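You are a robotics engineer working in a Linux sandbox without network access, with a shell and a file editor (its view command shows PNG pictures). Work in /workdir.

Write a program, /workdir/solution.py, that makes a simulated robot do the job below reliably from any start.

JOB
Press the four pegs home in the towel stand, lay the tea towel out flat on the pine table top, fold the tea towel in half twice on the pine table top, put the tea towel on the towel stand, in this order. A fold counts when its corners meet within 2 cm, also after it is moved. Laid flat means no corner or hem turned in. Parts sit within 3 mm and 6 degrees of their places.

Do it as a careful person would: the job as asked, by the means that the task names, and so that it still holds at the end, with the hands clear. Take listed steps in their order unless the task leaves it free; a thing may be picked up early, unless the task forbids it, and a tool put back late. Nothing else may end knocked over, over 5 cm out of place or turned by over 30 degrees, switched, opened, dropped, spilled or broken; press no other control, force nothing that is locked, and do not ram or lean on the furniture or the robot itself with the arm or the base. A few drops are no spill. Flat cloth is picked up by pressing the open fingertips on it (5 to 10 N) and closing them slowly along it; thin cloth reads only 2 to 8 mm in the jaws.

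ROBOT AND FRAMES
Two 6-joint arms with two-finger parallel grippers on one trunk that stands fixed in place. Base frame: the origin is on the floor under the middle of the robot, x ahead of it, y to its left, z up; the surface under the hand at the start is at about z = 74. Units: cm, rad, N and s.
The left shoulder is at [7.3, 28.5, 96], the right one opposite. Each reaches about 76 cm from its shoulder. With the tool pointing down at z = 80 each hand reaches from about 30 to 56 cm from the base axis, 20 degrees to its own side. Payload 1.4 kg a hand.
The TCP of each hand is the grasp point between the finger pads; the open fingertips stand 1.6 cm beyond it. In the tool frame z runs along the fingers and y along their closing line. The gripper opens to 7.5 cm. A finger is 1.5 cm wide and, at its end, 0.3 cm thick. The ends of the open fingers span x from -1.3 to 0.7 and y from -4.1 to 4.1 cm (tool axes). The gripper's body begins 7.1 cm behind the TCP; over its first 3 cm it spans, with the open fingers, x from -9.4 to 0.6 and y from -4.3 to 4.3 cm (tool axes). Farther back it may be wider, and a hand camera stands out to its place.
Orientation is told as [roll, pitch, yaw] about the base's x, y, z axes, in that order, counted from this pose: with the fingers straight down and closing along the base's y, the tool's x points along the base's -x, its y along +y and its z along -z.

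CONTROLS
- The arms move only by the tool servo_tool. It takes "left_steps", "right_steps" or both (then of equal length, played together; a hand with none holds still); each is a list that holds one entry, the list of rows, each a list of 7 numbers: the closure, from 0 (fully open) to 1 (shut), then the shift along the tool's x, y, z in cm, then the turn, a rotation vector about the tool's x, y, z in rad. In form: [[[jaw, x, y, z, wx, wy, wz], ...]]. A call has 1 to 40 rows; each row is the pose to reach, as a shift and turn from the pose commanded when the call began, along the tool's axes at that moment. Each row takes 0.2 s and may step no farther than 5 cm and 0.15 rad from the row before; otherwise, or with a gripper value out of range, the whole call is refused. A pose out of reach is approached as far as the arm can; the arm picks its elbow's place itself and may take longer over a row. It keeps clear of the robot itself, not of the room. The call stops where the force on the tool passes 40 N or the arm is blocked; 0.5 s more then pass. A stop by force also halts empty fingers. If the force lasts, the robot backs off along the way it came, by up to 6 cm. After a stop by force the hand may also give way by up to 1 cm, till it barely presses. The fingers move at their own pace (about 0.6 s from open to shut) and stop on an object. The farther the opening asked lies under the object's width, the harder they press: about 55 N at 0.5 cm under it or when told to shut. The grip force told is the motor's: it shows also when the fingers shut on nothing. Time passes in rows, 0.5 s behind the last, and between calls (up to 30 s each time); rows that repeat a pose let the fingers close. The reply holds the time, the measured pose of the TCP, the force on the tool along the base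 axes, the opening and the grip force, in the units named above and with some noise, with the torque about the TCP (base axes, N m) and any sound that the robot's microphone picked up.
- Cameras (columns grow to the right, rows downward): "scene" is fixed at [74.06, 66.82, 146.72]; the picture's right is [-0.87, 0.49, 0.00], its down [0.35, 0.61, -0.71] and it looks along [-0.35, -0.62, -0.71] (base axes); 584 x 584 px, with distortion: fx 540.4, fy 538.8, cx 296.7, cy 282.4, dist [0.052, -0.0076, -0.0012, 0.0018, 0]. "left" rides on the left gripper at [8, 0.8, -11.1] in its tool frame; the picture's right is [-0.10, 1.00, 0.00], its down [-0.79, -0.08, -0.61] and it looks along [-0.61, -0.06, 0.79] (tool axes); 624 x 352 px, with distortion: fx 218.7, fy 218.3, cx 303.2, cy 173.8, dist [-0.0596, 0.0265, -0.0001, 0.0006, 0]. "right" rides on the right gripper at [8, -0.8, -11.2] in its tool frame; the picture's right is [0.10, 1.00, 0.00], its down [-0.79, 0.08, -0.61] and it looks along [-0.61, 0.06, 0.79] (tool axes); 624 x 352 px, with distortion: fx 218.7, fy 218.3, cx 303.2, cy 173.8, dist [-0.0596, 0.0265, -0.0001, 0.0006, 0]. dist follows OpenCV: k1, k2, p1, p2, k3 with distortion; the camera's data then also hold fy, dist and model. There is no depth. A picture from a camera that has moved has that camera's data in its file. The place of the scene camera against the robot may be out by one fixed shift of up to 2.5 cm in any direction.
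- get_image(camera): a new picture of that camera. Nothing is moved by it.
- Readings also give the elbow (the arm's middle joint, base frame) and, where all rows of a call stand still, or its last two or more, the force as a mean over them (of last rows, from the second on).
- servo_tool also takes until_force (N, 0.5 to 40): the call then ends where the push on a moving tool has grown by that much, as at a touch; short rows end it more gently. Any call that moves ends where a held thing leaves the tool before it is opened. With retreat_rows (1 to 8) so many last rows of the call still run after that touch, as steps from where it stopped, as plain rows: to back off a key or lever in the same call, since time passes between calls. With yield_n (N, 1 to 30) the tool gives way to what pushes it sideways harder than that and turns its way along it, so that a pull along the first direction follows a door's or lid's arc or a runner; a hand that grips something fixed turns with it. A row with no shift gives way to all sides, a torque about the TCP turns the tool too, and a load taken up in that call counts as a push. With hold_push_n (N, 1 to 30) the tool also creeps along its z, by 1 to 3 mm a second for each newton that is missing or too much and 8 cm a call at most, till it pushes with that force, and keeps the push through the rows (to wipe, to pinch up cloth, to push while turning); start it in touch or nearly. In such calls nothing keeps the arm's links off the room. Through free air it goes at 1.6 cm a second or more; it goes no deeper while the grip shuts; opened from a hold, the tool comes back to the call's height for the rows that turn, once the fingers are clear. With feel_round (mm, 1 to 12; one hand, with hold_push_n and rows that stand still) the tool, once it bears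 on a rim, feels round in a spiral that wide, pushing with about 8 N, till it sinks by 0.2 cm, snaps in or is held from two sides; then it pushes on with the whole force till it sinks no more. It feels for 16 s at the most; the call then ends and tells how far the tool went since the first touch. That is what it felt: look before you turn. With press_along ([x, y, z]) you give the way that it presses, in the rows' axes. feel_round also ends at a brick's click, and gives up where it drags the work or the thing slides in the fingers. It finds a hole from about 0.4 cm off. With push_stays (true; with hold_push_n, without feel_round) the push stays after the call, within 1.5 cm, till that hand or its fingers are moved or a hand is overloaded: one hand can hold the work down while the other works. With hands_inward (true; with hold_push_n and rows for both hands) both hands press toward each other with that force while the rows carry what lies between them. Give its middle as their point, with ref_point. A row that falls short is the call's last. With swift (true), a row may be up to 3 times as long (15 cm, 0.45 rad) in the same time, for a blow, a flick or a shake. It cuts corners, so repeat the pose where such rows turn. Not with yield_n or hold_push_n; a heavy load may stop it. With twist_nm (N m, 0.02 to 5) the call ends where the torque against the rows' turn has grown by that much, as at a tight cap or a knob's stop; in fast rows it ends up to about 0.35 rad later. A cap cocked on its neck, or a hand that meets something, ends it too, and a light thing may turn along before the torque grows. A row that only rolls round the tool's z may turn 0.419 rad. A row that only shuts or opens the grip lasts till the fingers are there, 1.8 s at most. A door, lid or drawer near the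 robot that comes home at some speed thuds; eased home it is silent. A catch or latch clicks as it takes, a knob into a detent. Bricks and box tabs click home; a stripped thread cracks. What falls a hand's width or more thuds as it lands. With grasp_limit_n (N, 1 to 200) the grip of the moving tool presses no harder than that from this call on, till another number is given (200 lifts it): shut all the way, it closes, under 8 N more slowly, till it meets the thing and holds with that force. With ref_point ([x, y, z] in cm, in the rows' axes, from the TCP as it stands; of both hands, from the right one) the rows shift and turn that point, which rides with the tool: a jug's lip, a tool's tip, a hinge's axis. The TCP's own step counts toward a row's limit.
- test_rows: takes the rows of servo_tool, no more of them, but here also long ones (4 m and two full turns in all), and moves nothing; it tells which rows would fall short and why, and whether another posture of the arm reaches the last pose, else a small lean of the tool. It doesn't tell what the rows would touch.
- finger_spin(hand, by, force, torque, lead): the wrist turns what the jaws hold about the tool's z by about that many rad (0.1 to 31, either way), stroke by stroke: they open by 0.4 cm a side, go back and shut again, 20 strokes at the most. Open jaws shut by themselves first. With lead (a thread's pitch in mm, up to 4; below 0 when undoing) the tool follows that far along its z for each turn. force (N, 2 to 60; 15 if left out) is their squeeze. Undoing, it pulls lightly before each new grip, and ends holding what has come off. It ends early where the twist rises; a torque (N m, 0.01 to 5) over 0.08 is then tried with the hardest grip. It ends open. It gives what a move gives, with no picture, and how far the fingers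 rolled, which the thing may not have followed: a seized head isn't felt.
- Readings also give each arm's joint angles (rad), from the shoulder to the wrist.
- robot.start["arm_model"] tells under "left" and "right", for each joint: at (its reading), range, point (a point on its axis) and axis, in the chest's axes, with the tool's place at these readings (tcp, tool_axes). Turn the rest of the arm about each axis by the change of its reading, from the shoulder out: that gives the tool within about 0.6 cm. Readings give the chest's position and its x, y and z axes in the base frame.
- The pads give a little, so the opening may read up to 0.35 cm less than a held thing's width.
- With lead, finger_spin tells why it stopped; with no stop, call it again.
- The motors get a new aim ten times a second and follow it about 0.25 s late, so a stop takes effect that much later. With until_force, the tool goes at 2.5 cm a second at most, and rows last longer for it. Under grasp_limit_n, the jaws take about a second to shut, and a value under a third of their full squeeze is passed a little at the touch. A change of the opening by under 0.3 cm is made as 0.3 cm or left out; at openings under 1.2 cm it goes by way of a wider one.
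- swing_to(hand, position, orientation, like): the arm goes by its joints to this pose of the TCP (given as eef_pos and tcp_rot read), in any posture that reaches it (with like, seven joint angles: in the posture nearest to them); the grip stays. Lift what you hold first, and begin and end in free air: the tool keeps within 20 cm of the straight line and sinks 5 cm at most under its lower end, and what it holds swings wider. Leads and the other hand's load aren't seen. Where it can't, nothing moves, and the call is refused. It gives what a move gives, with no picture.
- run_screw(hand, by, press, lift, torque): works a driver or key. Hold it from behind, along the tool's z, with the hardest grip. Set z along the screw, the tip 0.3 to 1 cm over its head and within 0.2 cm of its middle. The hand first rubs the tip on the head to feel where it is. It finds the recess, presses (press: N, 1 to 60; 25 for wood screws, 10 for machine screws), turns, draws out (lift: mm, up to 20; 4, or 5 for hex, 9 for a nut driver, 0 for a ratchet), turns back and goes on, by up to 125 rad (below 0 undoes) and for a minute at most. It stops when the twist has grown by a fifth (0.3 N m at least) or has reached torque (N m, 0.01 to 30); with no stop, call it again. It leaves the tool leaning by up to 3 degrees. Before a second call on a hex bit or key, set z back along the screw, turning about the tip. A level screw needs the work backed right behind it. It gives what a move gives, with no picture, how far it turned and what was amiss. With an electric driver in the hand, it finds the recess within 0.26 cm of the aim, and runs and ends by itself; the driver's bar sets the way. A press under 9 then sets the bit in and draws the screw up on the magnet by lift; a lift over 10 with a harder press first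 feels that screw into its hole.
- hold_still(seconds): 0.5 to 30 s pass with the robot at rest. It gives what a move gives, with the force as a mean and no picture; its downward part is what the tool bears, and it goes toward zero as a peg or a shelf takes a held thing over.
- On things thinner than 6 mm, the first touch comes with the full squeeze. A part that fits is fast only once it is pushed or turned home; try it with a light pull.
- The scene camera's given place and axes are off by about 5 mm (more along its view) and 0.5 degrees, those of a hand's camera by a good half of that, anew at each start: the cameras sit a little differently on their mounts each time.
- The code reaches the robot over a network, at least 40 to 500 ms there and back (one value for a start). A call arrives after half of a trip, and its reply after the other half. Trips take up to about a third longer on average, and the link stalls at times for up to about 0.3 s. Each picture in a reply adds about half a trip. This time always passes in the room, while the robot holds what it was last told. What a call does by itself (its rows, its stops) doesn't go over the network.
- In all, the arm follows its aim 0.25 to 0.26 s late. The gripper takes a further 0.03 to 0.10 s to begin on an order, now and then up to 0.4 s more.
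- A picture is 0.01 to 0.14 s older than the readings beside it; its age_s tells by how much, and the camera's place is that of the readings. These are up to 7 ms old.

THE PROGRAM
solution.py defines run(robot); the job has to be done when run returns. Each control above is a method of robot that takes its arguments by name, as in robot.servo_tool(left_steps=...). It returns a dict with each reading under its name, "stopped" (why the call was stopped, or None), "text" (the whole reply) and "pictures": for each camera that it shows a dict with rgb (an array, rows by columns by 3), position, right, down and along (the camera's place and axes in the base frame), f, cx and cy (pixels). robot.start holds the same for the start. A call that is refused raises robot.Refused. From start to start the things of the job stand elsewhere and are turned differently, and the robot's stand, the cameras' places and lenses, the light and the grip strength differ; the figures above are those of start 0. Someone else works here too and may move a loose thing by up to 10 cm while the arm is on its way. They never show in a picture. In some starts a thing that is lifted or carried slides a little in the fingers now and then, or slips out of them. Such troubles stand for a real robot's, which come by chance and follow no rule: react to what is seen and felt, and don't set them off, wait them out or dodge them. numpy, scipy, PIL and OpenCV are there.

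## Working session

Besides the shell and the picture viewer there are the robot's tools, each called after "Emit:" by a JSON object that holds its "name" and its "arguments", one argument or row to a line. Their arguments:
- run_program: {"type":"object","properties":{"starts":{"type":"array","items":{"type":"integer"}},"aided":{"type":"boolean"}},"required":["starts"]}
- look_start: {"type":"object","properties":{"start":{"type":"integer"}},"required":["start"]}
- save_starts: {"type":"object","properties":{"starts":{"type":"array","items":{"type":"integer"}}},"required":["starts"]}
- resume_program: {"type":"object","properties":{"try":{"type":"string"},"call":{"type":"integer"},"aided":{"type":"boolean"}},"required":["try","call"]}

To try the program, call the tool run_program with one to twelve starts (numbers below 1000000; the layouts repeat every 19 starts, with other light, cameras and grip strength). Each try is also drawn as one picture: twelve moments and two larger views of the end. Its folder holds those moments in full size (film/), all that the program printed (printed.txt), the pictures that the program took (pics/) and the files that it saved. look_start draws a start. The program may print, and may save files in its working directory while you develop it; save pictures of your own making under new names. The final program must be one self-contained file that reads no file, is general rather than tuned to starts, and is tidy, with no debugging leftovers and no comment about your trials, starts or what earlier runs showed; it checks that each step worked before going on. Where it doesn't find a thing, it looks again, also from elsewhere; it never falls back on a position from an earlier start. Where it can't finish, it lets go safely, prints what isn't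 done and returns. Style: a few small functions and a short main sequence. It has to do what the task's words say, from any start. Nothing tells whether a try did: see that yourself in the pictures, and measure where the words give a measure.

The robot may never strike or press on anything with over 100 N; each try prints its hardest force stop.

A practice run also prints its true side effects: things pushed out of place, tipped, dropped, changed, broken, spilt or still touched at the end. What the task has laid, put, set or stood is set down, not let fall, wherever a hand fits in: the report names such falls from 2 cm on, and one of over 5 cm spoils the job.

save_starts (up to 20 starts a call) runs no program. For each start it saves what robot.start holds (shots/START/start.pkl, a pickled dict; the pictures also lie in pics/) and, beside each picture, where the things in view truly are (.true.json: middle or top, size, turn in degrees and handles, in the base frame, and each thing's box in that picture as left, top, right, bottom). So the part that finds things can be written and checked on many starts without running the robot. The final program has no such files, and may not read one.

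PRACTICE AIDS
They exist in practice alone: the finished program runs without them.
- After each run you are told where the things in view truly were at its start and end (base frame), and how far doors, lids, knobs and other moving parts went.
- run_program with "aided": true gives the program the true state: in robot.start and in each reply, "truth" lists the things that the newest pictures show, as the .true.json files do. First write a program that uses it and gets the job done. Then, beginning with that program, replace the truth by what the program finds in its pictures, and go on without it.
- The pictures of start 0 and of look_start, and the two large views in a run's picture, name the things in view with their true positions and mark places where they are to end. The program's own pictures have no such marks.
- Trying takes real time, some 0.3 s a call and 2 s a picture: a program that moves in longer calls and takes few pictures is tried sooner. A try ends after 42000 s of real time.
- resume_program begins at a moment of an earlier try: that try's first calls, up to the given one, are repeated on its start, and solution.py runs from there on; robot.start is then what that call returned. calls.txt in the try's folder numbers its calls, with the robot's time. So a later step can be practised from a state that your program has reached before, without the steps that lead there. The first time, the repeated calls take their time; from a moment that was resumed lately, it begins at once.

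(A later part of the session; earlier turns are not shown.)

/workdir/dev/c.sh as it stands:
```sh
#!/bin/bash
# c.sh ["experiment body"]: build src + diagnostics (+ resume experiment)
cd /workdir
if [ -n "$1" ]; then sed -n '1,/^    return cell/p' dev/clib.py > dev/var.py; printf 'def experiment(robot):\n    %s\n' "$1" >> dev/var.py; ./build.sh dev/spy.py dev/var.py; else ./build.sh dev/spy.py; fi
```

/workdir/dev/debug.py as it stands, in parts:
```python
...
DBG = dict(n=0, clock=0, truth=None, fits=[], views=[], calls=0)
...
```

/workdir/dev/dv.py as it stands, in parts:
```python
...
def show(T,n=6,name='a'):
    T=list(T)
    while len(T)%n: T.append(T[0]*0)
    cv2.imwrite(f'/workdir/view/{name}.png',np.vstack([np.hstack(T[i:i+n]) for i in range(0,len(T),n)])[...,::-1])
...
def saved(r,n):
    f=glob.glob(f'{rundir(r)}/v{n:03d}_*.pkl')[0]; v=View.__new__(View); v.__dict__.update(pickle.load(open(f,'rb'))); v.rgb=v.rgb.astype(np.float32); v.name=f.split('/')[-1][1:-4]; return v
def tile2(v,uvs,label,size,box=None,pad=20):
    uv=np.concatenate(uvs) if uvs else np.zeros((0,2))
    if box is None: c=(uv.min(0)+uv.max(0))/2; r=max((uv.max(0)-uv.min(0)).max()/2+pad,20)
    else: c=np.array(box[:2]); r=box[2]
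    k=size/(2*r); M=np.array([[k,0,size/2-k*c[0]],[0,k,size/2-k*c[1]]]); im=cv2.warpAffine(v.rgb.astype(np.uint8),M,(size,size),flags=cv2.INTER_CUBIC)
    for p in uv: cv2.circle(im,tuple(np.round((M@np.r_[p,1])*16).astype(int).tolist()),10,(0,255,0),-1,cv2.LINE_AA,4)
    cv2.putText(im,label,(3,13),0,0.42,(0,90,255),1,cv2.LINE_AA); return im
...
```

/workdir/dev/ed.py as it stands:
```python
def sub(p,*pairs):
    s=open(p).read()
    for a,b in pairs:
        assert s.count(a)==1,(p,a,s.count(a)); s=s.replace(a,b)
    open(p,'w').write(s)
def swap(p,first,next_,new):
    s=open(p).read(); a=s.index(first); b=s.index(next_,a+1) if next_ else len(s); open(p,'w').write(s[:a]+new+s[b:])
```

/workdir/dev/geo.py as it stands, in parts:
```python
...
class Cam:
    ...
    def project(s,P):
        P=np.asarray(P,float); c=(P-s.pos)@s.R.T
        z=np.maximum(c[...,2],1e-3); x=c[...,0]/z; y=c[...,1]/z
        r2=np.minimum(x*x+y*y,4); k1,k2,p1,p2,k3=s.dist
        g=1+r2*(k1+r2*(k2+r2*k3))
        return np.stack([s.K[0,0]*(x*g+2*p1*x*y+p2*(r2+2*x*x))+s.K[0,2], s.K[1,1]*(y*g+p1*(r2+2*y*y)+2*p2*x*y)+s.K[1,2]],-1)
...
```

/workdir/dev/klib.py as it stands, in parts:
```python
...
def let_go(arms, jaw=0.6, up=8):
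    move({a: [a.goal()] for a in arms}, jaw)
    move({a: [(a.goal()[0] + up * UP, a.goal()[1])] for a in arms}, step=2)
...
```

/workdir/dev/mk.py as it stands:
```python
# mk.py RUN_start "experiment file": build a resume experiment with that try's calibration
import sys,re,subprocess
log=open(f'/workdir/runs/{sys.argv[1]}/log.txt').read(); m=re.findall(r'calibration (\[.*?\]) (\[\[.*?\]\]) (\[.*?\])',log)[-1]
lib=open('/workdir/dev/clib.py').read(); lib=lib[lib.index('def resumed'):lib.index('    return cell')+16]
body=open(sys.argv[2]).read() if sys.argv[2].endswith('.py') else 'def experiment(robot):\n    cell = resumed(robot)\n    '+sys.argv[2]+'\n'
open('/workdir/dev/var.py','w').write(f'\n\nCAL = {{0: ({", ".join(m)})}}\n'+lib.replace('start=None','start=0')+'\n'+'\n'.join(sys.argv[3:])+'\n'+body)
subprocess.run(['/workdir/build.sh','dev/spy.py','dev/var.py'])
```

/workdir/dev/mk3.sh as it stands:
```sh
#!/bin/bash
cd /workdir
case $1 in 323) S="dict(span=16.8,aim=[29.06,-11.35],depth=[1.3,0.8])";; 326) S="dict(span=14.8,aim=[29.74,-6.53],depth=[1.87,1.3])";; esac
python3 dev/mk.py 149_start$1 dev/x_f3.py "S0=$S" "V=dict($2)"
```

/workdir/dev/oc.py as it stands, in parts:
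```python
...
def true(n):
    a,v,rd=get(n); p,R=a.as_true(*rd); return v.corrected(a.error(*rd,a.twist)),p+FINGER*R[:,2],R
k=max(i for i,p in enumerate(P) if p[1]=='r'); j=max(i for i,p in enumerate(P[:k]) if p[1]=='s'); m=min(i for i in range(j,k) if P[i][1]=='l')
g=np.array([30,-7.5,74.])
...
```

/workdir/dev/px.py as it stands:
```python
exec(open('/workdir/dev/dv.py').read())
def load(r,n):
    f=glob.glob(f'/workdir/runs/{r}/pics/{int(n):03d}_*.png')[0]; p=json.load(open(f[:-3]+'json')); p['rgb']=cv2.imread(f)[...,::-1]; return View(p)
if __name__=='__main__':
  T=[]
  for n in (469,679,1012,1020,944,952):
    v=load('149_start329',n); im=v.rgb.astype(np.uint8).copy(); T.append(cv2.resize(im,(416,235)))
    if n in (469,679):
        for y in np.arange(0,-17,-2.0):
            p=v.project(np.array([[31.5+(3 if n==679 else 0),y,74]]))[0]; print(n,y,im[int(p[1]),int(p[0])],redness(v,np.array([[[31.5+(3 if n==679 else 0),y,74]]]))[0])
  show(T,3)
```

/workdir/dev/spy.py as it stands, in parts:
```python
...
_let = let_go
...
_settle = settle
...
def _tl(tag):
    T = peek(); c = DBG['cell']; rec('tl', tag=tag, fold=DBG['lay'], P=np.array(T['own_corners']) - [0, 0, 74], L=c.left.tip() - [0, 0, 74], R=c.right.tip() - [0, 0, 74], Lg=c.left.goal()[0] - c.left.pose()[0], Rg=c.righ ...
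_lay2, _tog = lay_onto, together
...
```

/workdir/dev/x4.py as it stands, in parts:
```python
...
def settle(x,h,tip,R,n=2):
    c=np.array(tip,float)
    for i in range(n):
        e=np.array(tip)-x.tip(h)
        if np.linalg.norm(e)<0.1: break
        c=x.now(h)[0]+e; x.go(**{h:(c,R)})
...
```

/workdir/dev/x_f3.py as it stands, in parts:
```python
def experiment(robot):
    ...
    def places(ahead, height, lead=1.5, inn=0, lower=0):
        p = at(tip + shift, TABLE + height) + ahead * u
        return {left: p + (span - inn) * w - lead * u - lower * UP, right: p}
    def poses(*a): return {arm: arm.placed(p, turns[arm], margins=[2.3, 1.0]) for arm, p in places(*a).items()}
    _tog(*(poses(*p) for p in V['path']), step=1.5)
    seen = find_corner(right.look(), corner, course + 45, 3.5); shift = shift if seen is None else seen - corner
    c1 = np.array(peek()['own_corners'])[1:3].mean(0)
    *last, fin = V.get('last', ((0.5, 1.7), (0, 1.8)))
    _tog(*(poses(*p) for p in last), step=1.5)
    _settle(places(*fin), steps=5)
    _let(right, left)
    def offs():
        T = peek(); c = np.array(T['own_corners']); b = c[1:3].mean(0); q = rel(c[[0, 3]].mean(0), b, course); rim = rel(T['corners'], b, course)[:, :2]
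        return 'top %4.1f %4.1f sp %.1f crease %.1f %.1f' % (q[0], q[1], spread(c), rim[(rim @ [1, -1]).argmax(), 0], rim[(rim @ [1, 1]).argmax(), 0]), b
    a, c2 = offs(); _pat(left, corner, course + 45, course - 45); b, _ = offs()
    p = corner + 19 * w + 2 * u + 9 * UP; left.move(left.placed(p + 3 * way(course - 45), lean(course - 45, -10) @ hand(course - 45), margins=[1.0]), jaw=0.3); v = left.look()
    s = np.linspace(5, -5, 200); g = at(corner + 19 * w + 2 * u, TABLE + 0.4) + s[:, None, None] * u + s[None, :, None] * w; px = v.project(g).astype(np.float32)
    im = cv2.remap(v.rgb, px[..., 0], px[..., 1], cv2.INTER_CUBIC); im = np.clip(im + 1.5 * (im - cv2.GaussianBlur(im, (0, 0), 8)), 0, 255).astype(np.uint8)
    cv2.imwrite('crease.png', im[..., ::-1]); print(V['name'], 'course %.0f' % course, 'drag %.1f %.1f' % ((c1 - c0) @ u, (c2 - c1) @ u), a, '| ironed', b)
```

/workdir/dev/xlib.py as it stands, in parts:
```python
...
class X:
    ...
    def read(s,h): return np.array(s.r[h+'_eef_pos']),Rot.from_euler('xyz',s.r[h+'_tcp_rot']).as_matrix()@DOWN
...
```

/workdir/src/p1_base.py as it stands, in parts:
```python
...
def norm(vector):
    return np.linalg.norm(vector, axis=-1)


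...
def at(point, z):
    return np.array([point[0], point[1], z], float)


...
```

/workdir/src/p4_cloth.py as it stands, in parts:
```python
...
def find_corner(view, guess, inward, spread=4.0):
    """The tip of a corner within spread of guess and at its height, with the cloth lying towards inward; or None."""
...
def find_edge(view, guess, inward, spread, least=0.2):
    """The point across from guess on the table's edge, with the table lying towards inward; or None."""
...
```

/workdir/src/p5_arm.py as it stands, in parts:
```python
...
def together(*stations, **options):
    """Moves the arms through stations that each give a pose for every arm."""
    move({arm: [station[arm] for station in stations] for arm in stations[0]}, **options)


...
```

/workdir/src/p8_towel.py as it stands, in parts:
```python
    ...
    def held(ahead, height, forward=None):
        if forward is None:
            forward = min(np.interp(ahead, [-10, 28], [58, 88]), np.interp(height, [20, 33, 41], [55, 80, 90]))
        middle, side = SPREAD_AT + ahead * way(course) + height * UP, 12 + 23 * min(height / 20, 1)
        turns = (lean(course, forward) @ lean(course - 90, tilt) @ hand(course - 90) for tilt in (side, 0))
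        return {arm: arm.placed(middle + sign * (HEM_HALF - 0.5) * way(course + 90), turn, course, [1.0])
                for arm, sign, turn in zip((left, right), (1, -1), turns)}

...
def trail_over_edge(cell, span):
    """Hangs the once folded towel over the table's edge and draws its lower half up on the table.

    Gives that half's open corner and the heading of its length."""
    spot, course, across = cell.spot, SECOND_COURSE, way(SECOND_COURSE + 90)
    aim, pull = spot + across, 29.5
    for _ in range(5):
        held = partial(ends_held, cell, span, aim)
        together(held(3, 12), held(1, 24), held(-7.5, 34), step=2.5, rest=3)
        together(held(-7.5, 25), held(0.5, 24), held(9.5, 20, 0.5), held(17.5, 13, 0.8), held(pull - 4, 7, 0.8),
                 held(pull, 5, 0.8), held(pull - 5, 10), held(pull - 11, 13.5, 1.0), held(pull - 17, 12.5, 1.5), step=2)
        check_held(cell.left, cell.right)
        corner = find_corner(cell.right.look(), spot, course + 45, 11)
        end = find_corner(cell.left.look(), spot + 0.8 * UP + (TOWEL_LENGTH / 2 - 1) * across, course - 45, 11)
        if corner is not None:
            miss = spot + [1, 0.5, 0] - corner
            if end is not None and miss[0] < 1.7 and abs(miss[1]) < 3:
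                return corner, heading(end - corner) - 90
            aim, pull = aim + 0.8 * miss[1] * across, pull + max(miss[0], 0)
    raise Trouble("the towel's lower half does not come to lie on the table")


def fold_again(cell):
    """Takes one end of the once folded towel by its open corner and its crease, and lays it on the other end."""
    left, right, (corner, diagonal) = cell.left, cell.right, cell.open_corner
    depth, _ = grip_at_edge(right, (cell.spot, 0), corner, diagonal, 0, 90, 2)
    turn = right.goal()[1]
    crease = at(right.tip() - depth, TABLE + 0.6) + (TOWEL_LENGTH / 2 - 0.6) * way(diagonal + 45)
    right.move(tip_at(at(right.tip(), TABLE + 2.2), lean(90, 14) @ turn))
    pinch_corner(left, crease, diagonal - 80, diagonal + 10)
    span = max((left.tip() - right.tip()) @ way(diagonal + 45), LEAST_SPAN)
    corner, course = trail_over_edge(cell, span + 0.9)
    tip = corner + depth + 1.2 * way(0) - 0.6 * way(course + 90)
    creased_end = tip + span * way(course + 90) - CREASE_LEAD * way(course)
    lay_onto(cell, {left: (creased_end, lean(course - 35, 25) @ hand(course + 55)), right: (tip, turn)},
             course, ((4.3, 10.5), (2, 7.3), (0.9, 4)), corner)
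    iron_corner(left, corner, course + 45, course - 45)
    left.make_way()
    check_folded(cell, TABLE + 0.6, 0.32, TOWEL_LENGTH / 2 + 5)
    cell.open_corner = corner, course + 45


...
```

Emit:
{"name": "resume_program", "arguments": {
  "try": "149_start323",
  "call": 511,
  "aided": true
}}

```text
start 323: the program ran to its end; ended at 887 s after 35 calls; force stops 0; side effects: none; picture: runs/155_start323/film.png
truly, at the start (base frame, cm): towel stand middle [47.8, 27.0, 74.8], turned -93.0 degrees; pine peg middle [35.9, -19.9, 77.4], turned -88.0 degrees; pine peg middle [36.2, -25.0, 77.4], turned -88.0 degrees; pine peg middle [36.4, -30.2, 77.4], turned -88.0 degrees; pine peg middle [36.6, -35.4, 77.4], turned -88.0 degrees; tea towel middle [58.4, -30.1, 75.2], its own corners [[44.1, -16.2, 74.1], [46.0, -40.5, 74.1], [71.2, -42.8, 74.1], [70.9, -19.5, 74.1]], 48% lying open; pine table top top [69.5, 40.0, 74.0], turned -90.0 degrees; towel stand top [47.8, 27.0, 75.7], turned -93.0 degrees; peg tray middle [36.3, -27.6, 74.6], turned -88.0 degrees
truly, at the end (base frame, cm): towel stand middle [47.8, 27.0, 74.8], turned -94.0 degrees; pine peg middle [59.2, 14.1, 77.5], turned -36.0 degrees; pine peg middle [60.7, 38.4, 77.5], turned -7.0 degrees; pine peg middle [36.3, 40.0, 77.5], turned 14.0 degrees; pine peg middle [34.8, 15.7, 77.5], turned -20.0 degrees; tea towel middle [40.5, -1.7, 74.7], its own corners [[29.3, -5.6, 74.6], [30.0, -6.8, 74.1], [28.8, -7.4, 74.3], [29.7, -6.9, 74.4]], 26% lying open; pine table top top [69.5, 40.0, 74.0], turned -90.0 degrees; towel stand top [47.8, 27.0, 75.7], turned -94.0 degrees; peg tray middle [36.3, -27.7, 74.6], turned -88.0 degrees
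early+lower course -23 drag 0.0 -1.3 top -0.1  0.8 sp 1.8 crease 14.6 16.1 | ironed top -0.2  0.8 sp 1.9 crease 14.5 16.5
real s 131
```

```bash
cd /workdir; python3 - <<'E'
exec(open('dev/ed.py').read())
sub('dev/x_f3.py',('''    _tog(*(poses(*p) for p in last), step=1.5)
    _settle(places(*fin), steps=5)
    _let(right, left)
''','''    DBG['lay'] = 2; _tl('close')
    together(*(poses(*p) for p in last), step=1.5)
    settle(places(*fin), steps=5)
    let_go(right, left); DBG['lay'] = 0
'''))
E
cat > dev/tq.py <<'E'
import sys,json,glob
d=sorted(glob.glob('/workdir/runs/*_start*'))[-1] if len(sys.argv)<2 else '/workdir/runs/'+sys.argv[1]
for l in open(d+'/data.jsonl'):
    x=json.loads(l)
    if x['kind']=='tl' and x['fold']==2: print(x['n'],x['tag'],x['P'],'L',x['L'],'R',x['R'])
    if x['kind']=='release' and x['side']=='right': print(x['n'],x['jaws'])
E
dev/mk3.sh 323 "name='early+lower',back=((5,10,0),(11,12,1)),path=((9.7,9.3),(4.3,7),(2,5.2),(0.9,4))"
```

```text
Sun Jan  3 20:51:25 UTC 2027
```

Emit:
{"name": "resume_program", "arguments": {
  "try": "149_start323",
  "call": 511,
  "aided": true
}}

```text
start 323: the program ran to its end; ended at 893 s after 47 calls; force stops 0; side effects: none; picture: runs/156_start323/film.png
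truly, at the start (base frame, cm): towel stand middle [47.8, 27.0, 74.8], turned -93.0 degrees; pine peg middle [35.9, -19.9, 77.4], turned -88.0 degrees; pine peg middle [36.2, -25.0, 77.4], turned -88.0 degrees; pine peg middle [36.4, -30.2, 77.4], turned -88.0 degrees; pine peg middle [36.6, -35.4, 77.4], turned -88.0 degrees; tea towel middle [58.4, -30.1, 75.2], its own corners [[44.1, -16.2, 74.1], [46.0, -40.5, 74.1], [71.2, -42.8, 74.1], [70.9, -19.5, 74.1]], 48% lying open; pine table top top [69.5, 40.0, 74.0], turned -90.0 degrees; towel stand top [47.8, 27.0, 75.7], turned -93.0 degrees; peg tray middle [36.3, -27.6, 74.6], turned -88.0 degrees
truly, at the end (base frame, cm): towel stand middle [47.8, 27.0, 74.8], turned -94.0 degrees; pine peg middle [59.2, 14.1, 77.5], turned -36.0 degrees; pine peg middle [60.7, 38.4, 77.5], turned -7.0 degrees; pine peg middle [36.3, 40.0, 77.5], turned 14.0 degrees; pine peg middle [34.8, 15.7, 77.5], turned -20.0 degrees; tea towel middle [40.6, -1.7, 74.7], its own corners [[29.6, -5.6, 74.6], [30.2, -7.4, 74.1], [29.0, -7.5, 74.2], [30.0, -6.8, 74.4]], 27% lying open; pine table top top [69.5, 40.0, 74.0], turned -90.0 degrees; towel stand top [47.8, 27.0, 75.7], turned -94.0 degrees; peg tray middle [36.3, -27.7, 74.6], turned -88.0 degrees
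early+lower course -23 drag 0.0 -1.1 top -0.3  1.2 sp 1.9 crease 14.5 15.9 | ironed top -0.3  1.2 sp 2.0 crease 14.4 16.1
real s 148
```

```bash
cd /workdir; python3 dev/tq.py; cat > dev/tv.py <<'E'
exec(open('/workdir/dev/dv.py').read())
d=sorted(glob.glob('/workdir/runs/*_start*'))[-1].split('/')[-1] if len(sys.argv)<2 else sys.argv[1]; T=[]
for l in open(f'/workdir/runs/{d}/data.jsonl'):
    x=json.loads(l)
    if x['kind']=='tl' and x['fold']==2:
        v=saved(d,x['n']); c=v.project(np.array([[38,-3,76.]]))[0]; T.append(tile2(v,[],f"{x['n']} {x['tag']}",300,box=(c[0],c[1],85)))
show(T,4)
E
python3 dev/tv.py
```

```text
6 close [[33.0, -6.8, 5.3], [31.4, -7.7, 0.1], [30.3, -7.9, 0.2], [33.2, -7.9, 5.0]] L [39.15, 8.46, 3.97] R [34.01, -7.63, 3.99]
7 move [[32.7, -6.0, 3.2], [31.4, -7.6, 0.1], [30.2, -7.8, 0.2], [32.8, -7.1, 2.9]] L [38.76, 9.23, 2.02] R [33.68, -6.82, 1.88]
8 settled [[31.9, -5.9, 3.2], [30.7, -7.5, 0.1], [29.6, -7.6, 0.2], [32.1, -7.0, 2.8]] L [38.06, 9.14, 1.79] R [32.87, -6.7, 1.85]
9 [[-0.83, 0.01, -1.64], [0.82, 2.77, 0.16], [0.92, 3.69, -0.62], [0.28, 0.15, -1.28]]
11 move [[31.9, -5.9, 3.2], [30.7, -7.5, 0.1], [29.5, -7.6, 0.2], [32.1, -7.0, 2.9]] L [38.05, 9.14, 1.8] R [32.95, -6.74, 1.86]
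12 move [[30.8, -5.7, 2.4], [30.7, -7.5, 0.1], [29.6, -7.6, 0.2], [31.1, -6.9, 2.0]] L [37.89, 9.14, 1.8] R [32.65, -7.16, 1.58]
13 away_right [[29.7, -5.9, 0.6], [30.3, -7.6, 0.1], [29.1, -7.7, 0.2], [30.1, -7.0, 0.4]] L [37.89, 9.14, 1.8] R [32.43, -39.05, 20.59]
14 away_left [[29.7, -5.9, 0.6], [30.3, -7.6, 0.1], [29.1, -7.7, 0.2], [30.1, -7.0, 0.4]] L [32.48, 39.59, 20.47] R [32.43, -39.05, 20.59]
```

View /workdir/view/a.png

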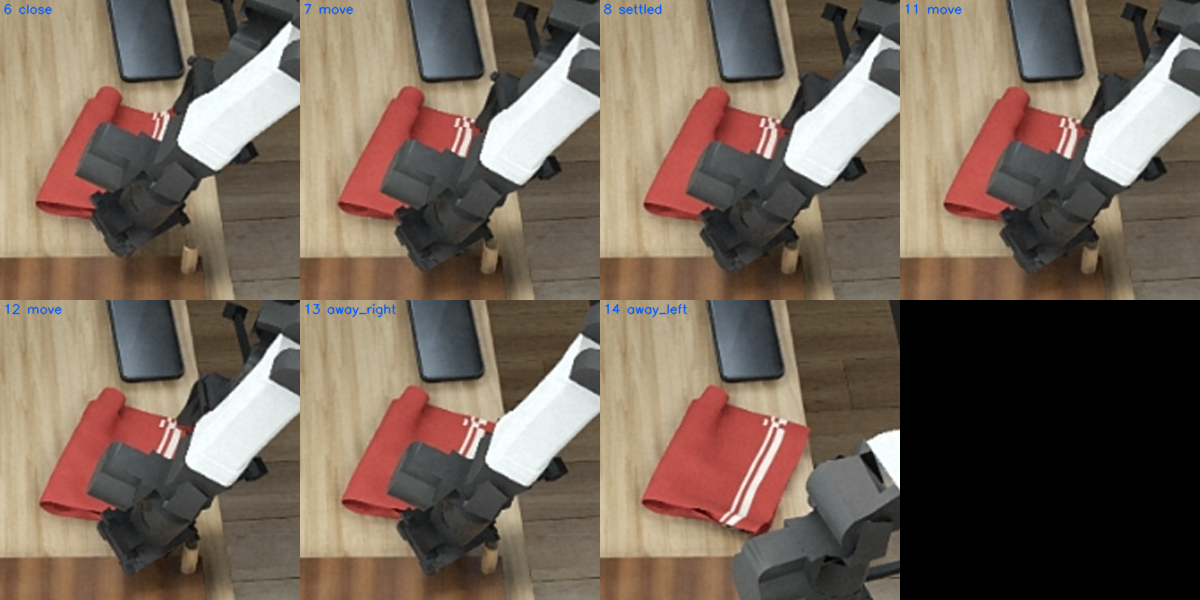

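```bash
cd /workdir; cat > /tmp/oh.py <<'E'
import sys; sys.argv=['','149','323']
src=open('/workdir/dev/oc.py').read(); exec(src[:src.index('k=max(i for')])
for n in (486,495,503,512,519,595,603,611,645,653,662,670,678,714,722,730,739,747,783,791,799,807,815):
    v=true(n)[0]; c=find_corner(v,np.array([28,-8.5,74.]),25,5); e=find_edge(v,at([29.5,c[1]],74),0,1.5,least=0.08)
    print(n,c[:2],None if e is None else (round(e[0],2),round(e[0]-c[0],2)))
E
python3 /tmp/oh.py; cat > /tmp/sl.py <<'E'
import json,glob,numpy as np
R=[]
for d in sorted(glob.glob('/workdir/runs/1[1-3]*_start*/data.jsonl')):
    D=[json.loads(l) for l in open(d)]; stage=0
    for x in D:
        if x['kind']=='fold1': stage=1
        if x['kind']=='fold2': stage=2
        if x['kind']=='slide' and stage: R.append((stage,x['asked'][0][0],x['went'][3][0]))
R=np.array(R)
for st in (1,2):
  for lo,hi in ((-9,-2),(-2,-1),(-1,-.5),(-.5,0),(0,.5),(.5,1),(1,9)):
    Q=R[(R[:,0]==st)&(R[:,1]>lo)&(R[:,1]<=hi)]
    if len(Q): print(st,lo,hi,len(Q),Q[:,1].mean().round(2),Q[:,2].mean().round(2),(Q[:,2]-Q[:,1]).std().round(2))
E
python3 /tmp/sl.py
```

```text
calibration [48.35, 27.13, -3.72] [[0.38, -0.02, -0.21], [-0.6, -2.48, 3.47], [0.49, -0.48, -2.63]] [0.75, 1.55, -0.61] 4.0
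486 [30.28 -9.04] (np.float64(29.7), np.float64(-0.58))
495 [27.61 -9.33] (np.float64(29.83), np.float64(2.22))
503 [28.65 -9.49] (np.float64(29.79), np.float64(1.14))
512 [27.4  -9.29] (np.float64(29.8), np.float64(2.4))
519 [28.49 -9.55] (np.float64(29.81), np.float64(1.31))
595 [29.   -5.86] (np.float64(30.07), np.float64(1.07))
603 [27.23 -5.41] (np.float64(30.14), np.float64(2.91))
611 [28.2  -5.17] (np.float64(30.05), np.float64(1.85))
645 [28.99 -7.08] (np.float64(29.99), np.float64(1.0))
653 [27.08 -6.64] (np.float64(30.13), np.float64(3.05))
662 [28.12 -6.49] (np.float64(30.0), np.float64(1.88))
670 [26.92 -6.16] (np.float64(30.06), np.float64(3.14))
678 [28.15 -6.06] (np.float64(29.93), np.float64(1.78))
714 [28.06 -7.68] (np.float64(29.98), np.float64(1.92))
722 [27.11 -7.54] (np.float64(30.22), np.float64(3.11))
730 [28.07 -7.44] (np.float64(30.03), np.float64(1.96))
739 [26.8  -6.97] (np.float64(29.98), np.float64(3.18))
747 [27.83 -6.97] (np.float64(29.98), np.float64(2.15))
783 [28.89 -9.08] (np.float64(29.99), np.float64(1.1))
791 [27.01 -8.68] (np.float64(30.25), np.float64(3.24))
799 [28.05 -8.69] (np.float64(30.02), np.float64(1.97))
807 [27.   -8.49] (np.float64(30.25), np.float64(3.25))
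815 [27.97 -8.43] (np.float64(30.04), np.float64(2.08))
1 -9 -2 112 -3.07 -2.89 0.16
1 -2 -1 13 -1.66 -1.61 0.15
1 -1 -0.5 3 -0.59 -0.9 0.11
1 -0.5 0 2 -0.46 -0.8 0.09
1 0 0.5 3 0.37 0.7 0.04
1 0.5 1 3 0.89 0.67 0.35
1 1 9 1 1.09 1.4 0.0
2 -9 -2 68 -2.62 -2.52 0.12
2 -2 -1 50 -1.59 -1.7 0.13
2 -1 -0.5 26 -0.65 -0.96 0.12
2 -0.5 0 12 -0.46 -0.78 0.07
2 0 0.5 22 0.42 0.84 0.08
2 0.5 1 54 0.73 1.04 0.11
2 1 9 3 1.12 1.33 0.08
```

```bash
cd /workdir; cat > /tmp/sl.py <<'E'
import json,glob,numpy as np
R=[]
for d in sorted(glob.glob('/workdir/runs/1[2-3]*_start*/data.jsonl')):
    D=[json.loads(l) for l in open(d)]; stage=0
    for x in D:
        if x['kind']=='fold1': stage=1
        if x['kind']=='slide' and not stage and len(x['asked'])==1:
            a=np.array(x['asked'][0]); k=int(abs(a[1])>abs(a[0])); R.append((k,a[k],x['went'][k][k]))
R=np.array(R)
for st in (0,1):
  for lo,hi in ((-9,-2),(-2,-1),(-1,-.5),(-.5,0),(0,.5),(.5,1),(1,9)):
    Q=R[(R[:,0]==st)&(R[:,1]>lo)&(R[:,1]<=hi)]
    if len(Q): print(st,lo,hi,len(Q),Q[:,1].mean().round(2),Q[:,2].mean().round(2),(Q[:,2]-Q[:,1]).std().round(2))
E
python3 /tmp/sl.py; grep -h "max(0\.[0-9] - 0\.[0-9]* \* norm(vector)\|ends\[arm\] =" runs/1{19,21,25,30,33,37}_start*/solution.py | sort | uniq -c
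cat > /tmp/f1.py <<'E'
import json,glob,numpy as np
np.set_printoptions(precision=2,suppress=True)
for run in (126,130,133,137):
  R=[]
  for d in sorted(glob.glob(f'/workdir/runs/{run}_start*/data.jsonl')):
    D=[json.loads(l) for l in open(d)]
    f=[x for x in D if x['kind']=='fold2']; a=[x for x in D if x['kind']=='fold1']; b=[x for x in D if x['kind']=='iron1']
    if f:
        m=np.array(f[-1]['miss']); R.append(np.r_[a[-1]['AD'][:2],a[-1]['BC'][:2],b[-1]['AD'][:2],b[-1]['BC'][:2],(m[0]-m[3])[:2],(m[1]-m[2])[:2]])
        if run==137: print(d[-14:-11],R[-1])
  print(run,np.mean(R,0),np.std(R,0))
E
python3 /tmp/f1.py
```

```text
0 -9 -2 200 -2.83 -2.65 0.22
0 -2 -1 29 -1.66 -1.22 0.87
0 -1 -0.5 7 -0.84 0.27 1.39
0 -0.5 0 20 -0.41 -0.5 0.29
0 0 0.5 8 0.39 0.86 0.09
0 0.5 1 12 0.77 0.85 0.57
0 1 9 4 1.52 1.27 0.39
1 -9 -2 209 -2.63 -2.53 0.18
1 -2 -1 16 -1.83 -1.89 0.12
1 -1 -0.5 40 -0.61 -0.8 0.12
1 -0.5 0 46 -0.43 -0.66 0.15
1 0 0.5 6 0.34 0.75 0.13
1 0.5 1 1 0.55 1.2 0.0
1 1 9 3 1.31 1.53 0.03
     72         ends[arm] = arm.tip() + vector + max(0.7 - 0.2 * norm(vector), 0) * unit(vector)
126 [ 0.21 -0.28  0.67  0.2  -0.04 -0.17  0.7   0.19  0.18 -0.45  0.31  0.17] [0.25 0.35 0.4  0.25 0.27 0.37 0.45 0.23 0.33 0.49 0.27 0.94]
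130 [ 0.41 -0.3   0.64  0.27  0.1  -0.2   0.69  0.27  0.15 -0.33  0.41  0.06] [0.35 0.36 0.52 0.28 0.34 0.34 0.55 0.21 0.3  0.26 0.33 0.56]
133 [ 0.19 -0.2   0.6   0.2  -0.13 -0.12  0.69  0.31 -0.21 -0.47  0.48  0.25] [0.74 0.34 0.35 0.28 0.61 0.33 0.42 0.29 0.42 0.78 0.5  0.66]
287 [ 0.12  0.26  0.57  0.75 -0.01  0.32  0.66  0.79  0.04 -0.71  0.72 -0.06]
288 [-0.79 -0.73  0.13 -0.06 -0.86 -0.54  0.13 -0.06  0.07 -0.92 -0.   -0.32]
289 [-0.04 -0.54  0.29  0.41 -0.36 -0.53  0.26  0.5   0.21 -0.67  0.22 -0.36]
290 [ 0.    0.    0.27  0.42 -0.22  0.02  0.27  0.42  0.03 -1.22  0.24 -0.16]
291 [ 0.67 -0.08  0.15  0.48  0.26 -0.12  0.15  0.48 -0.14 -0.25  0.58 -0.26]
292 [ 0.41  0.05  0.15  0.16  0.15  0.16  0.24  0.2   0.04 -0.92  0.18 -0.26]
293 [0.7  0.11 0.17 0.47 0.45 0.25 0.17 0.47 0.07 0.13 0.68 0.52]
294 [-1.13 -0.71  0.89 -0.43 -1.1  -0.49  0.99 -0.4   0.73 -1.45 -0.1  -0.02]
295 [ 0.95  0.06  0.83  0.34  0.72  0.08  0.89  0.47  0.13 -0.06  0.58  0.98]
296 [ 0.57  0.2   0.81  0.4   0.22  0.29  1.    0.46 -0.25  0.13  0.6   1.36]
297 [-0.6  -0.41  1.07 -0.07 -0.76 -0.25  1.07 -0.07 -0.31  0.02  0.26  0.58]
298 [-0.13 -0.48  0.97  0.28 -0.61 -0.35  0.93  0.37  0.65 -1.48  0.24 -0.14]
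137 [ 0.06 -0.19  0.53  0.26 -0.18 -0.1   0.56  0.3   0.11 -0.62  0.35  0.15] [0.62 0.35 0.35 0.3  0.54 0.31 0.37 0.31 0.3  0.57 0.26 0.54]
```

```bash
cd /workdir; python3 - <<'E'
exec(open('dev/ed.py').read())
sub('src/p8_towel.py',('max(0.7 - 0.2 * norm(vector), 0)','max(0.42 - 0.1 * norm(vector), 0)'),
('held(pull - 5, 10), held(pull - 11, 13.5, 1.0), held(pull - 17, 12.5, 1.5), step=2)','held(pull - 5, 10), held(pull - 11, 12, 1.0), step=2)'),
('((4.3, 10.5), (2, 7.3), (0.9, 4))','((9.7, 10), (4.3, 7.7), (2, 5.6), (0.9, 4))'))
E
dev/c.sh
```

```text
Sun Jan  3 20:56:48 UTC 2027
```

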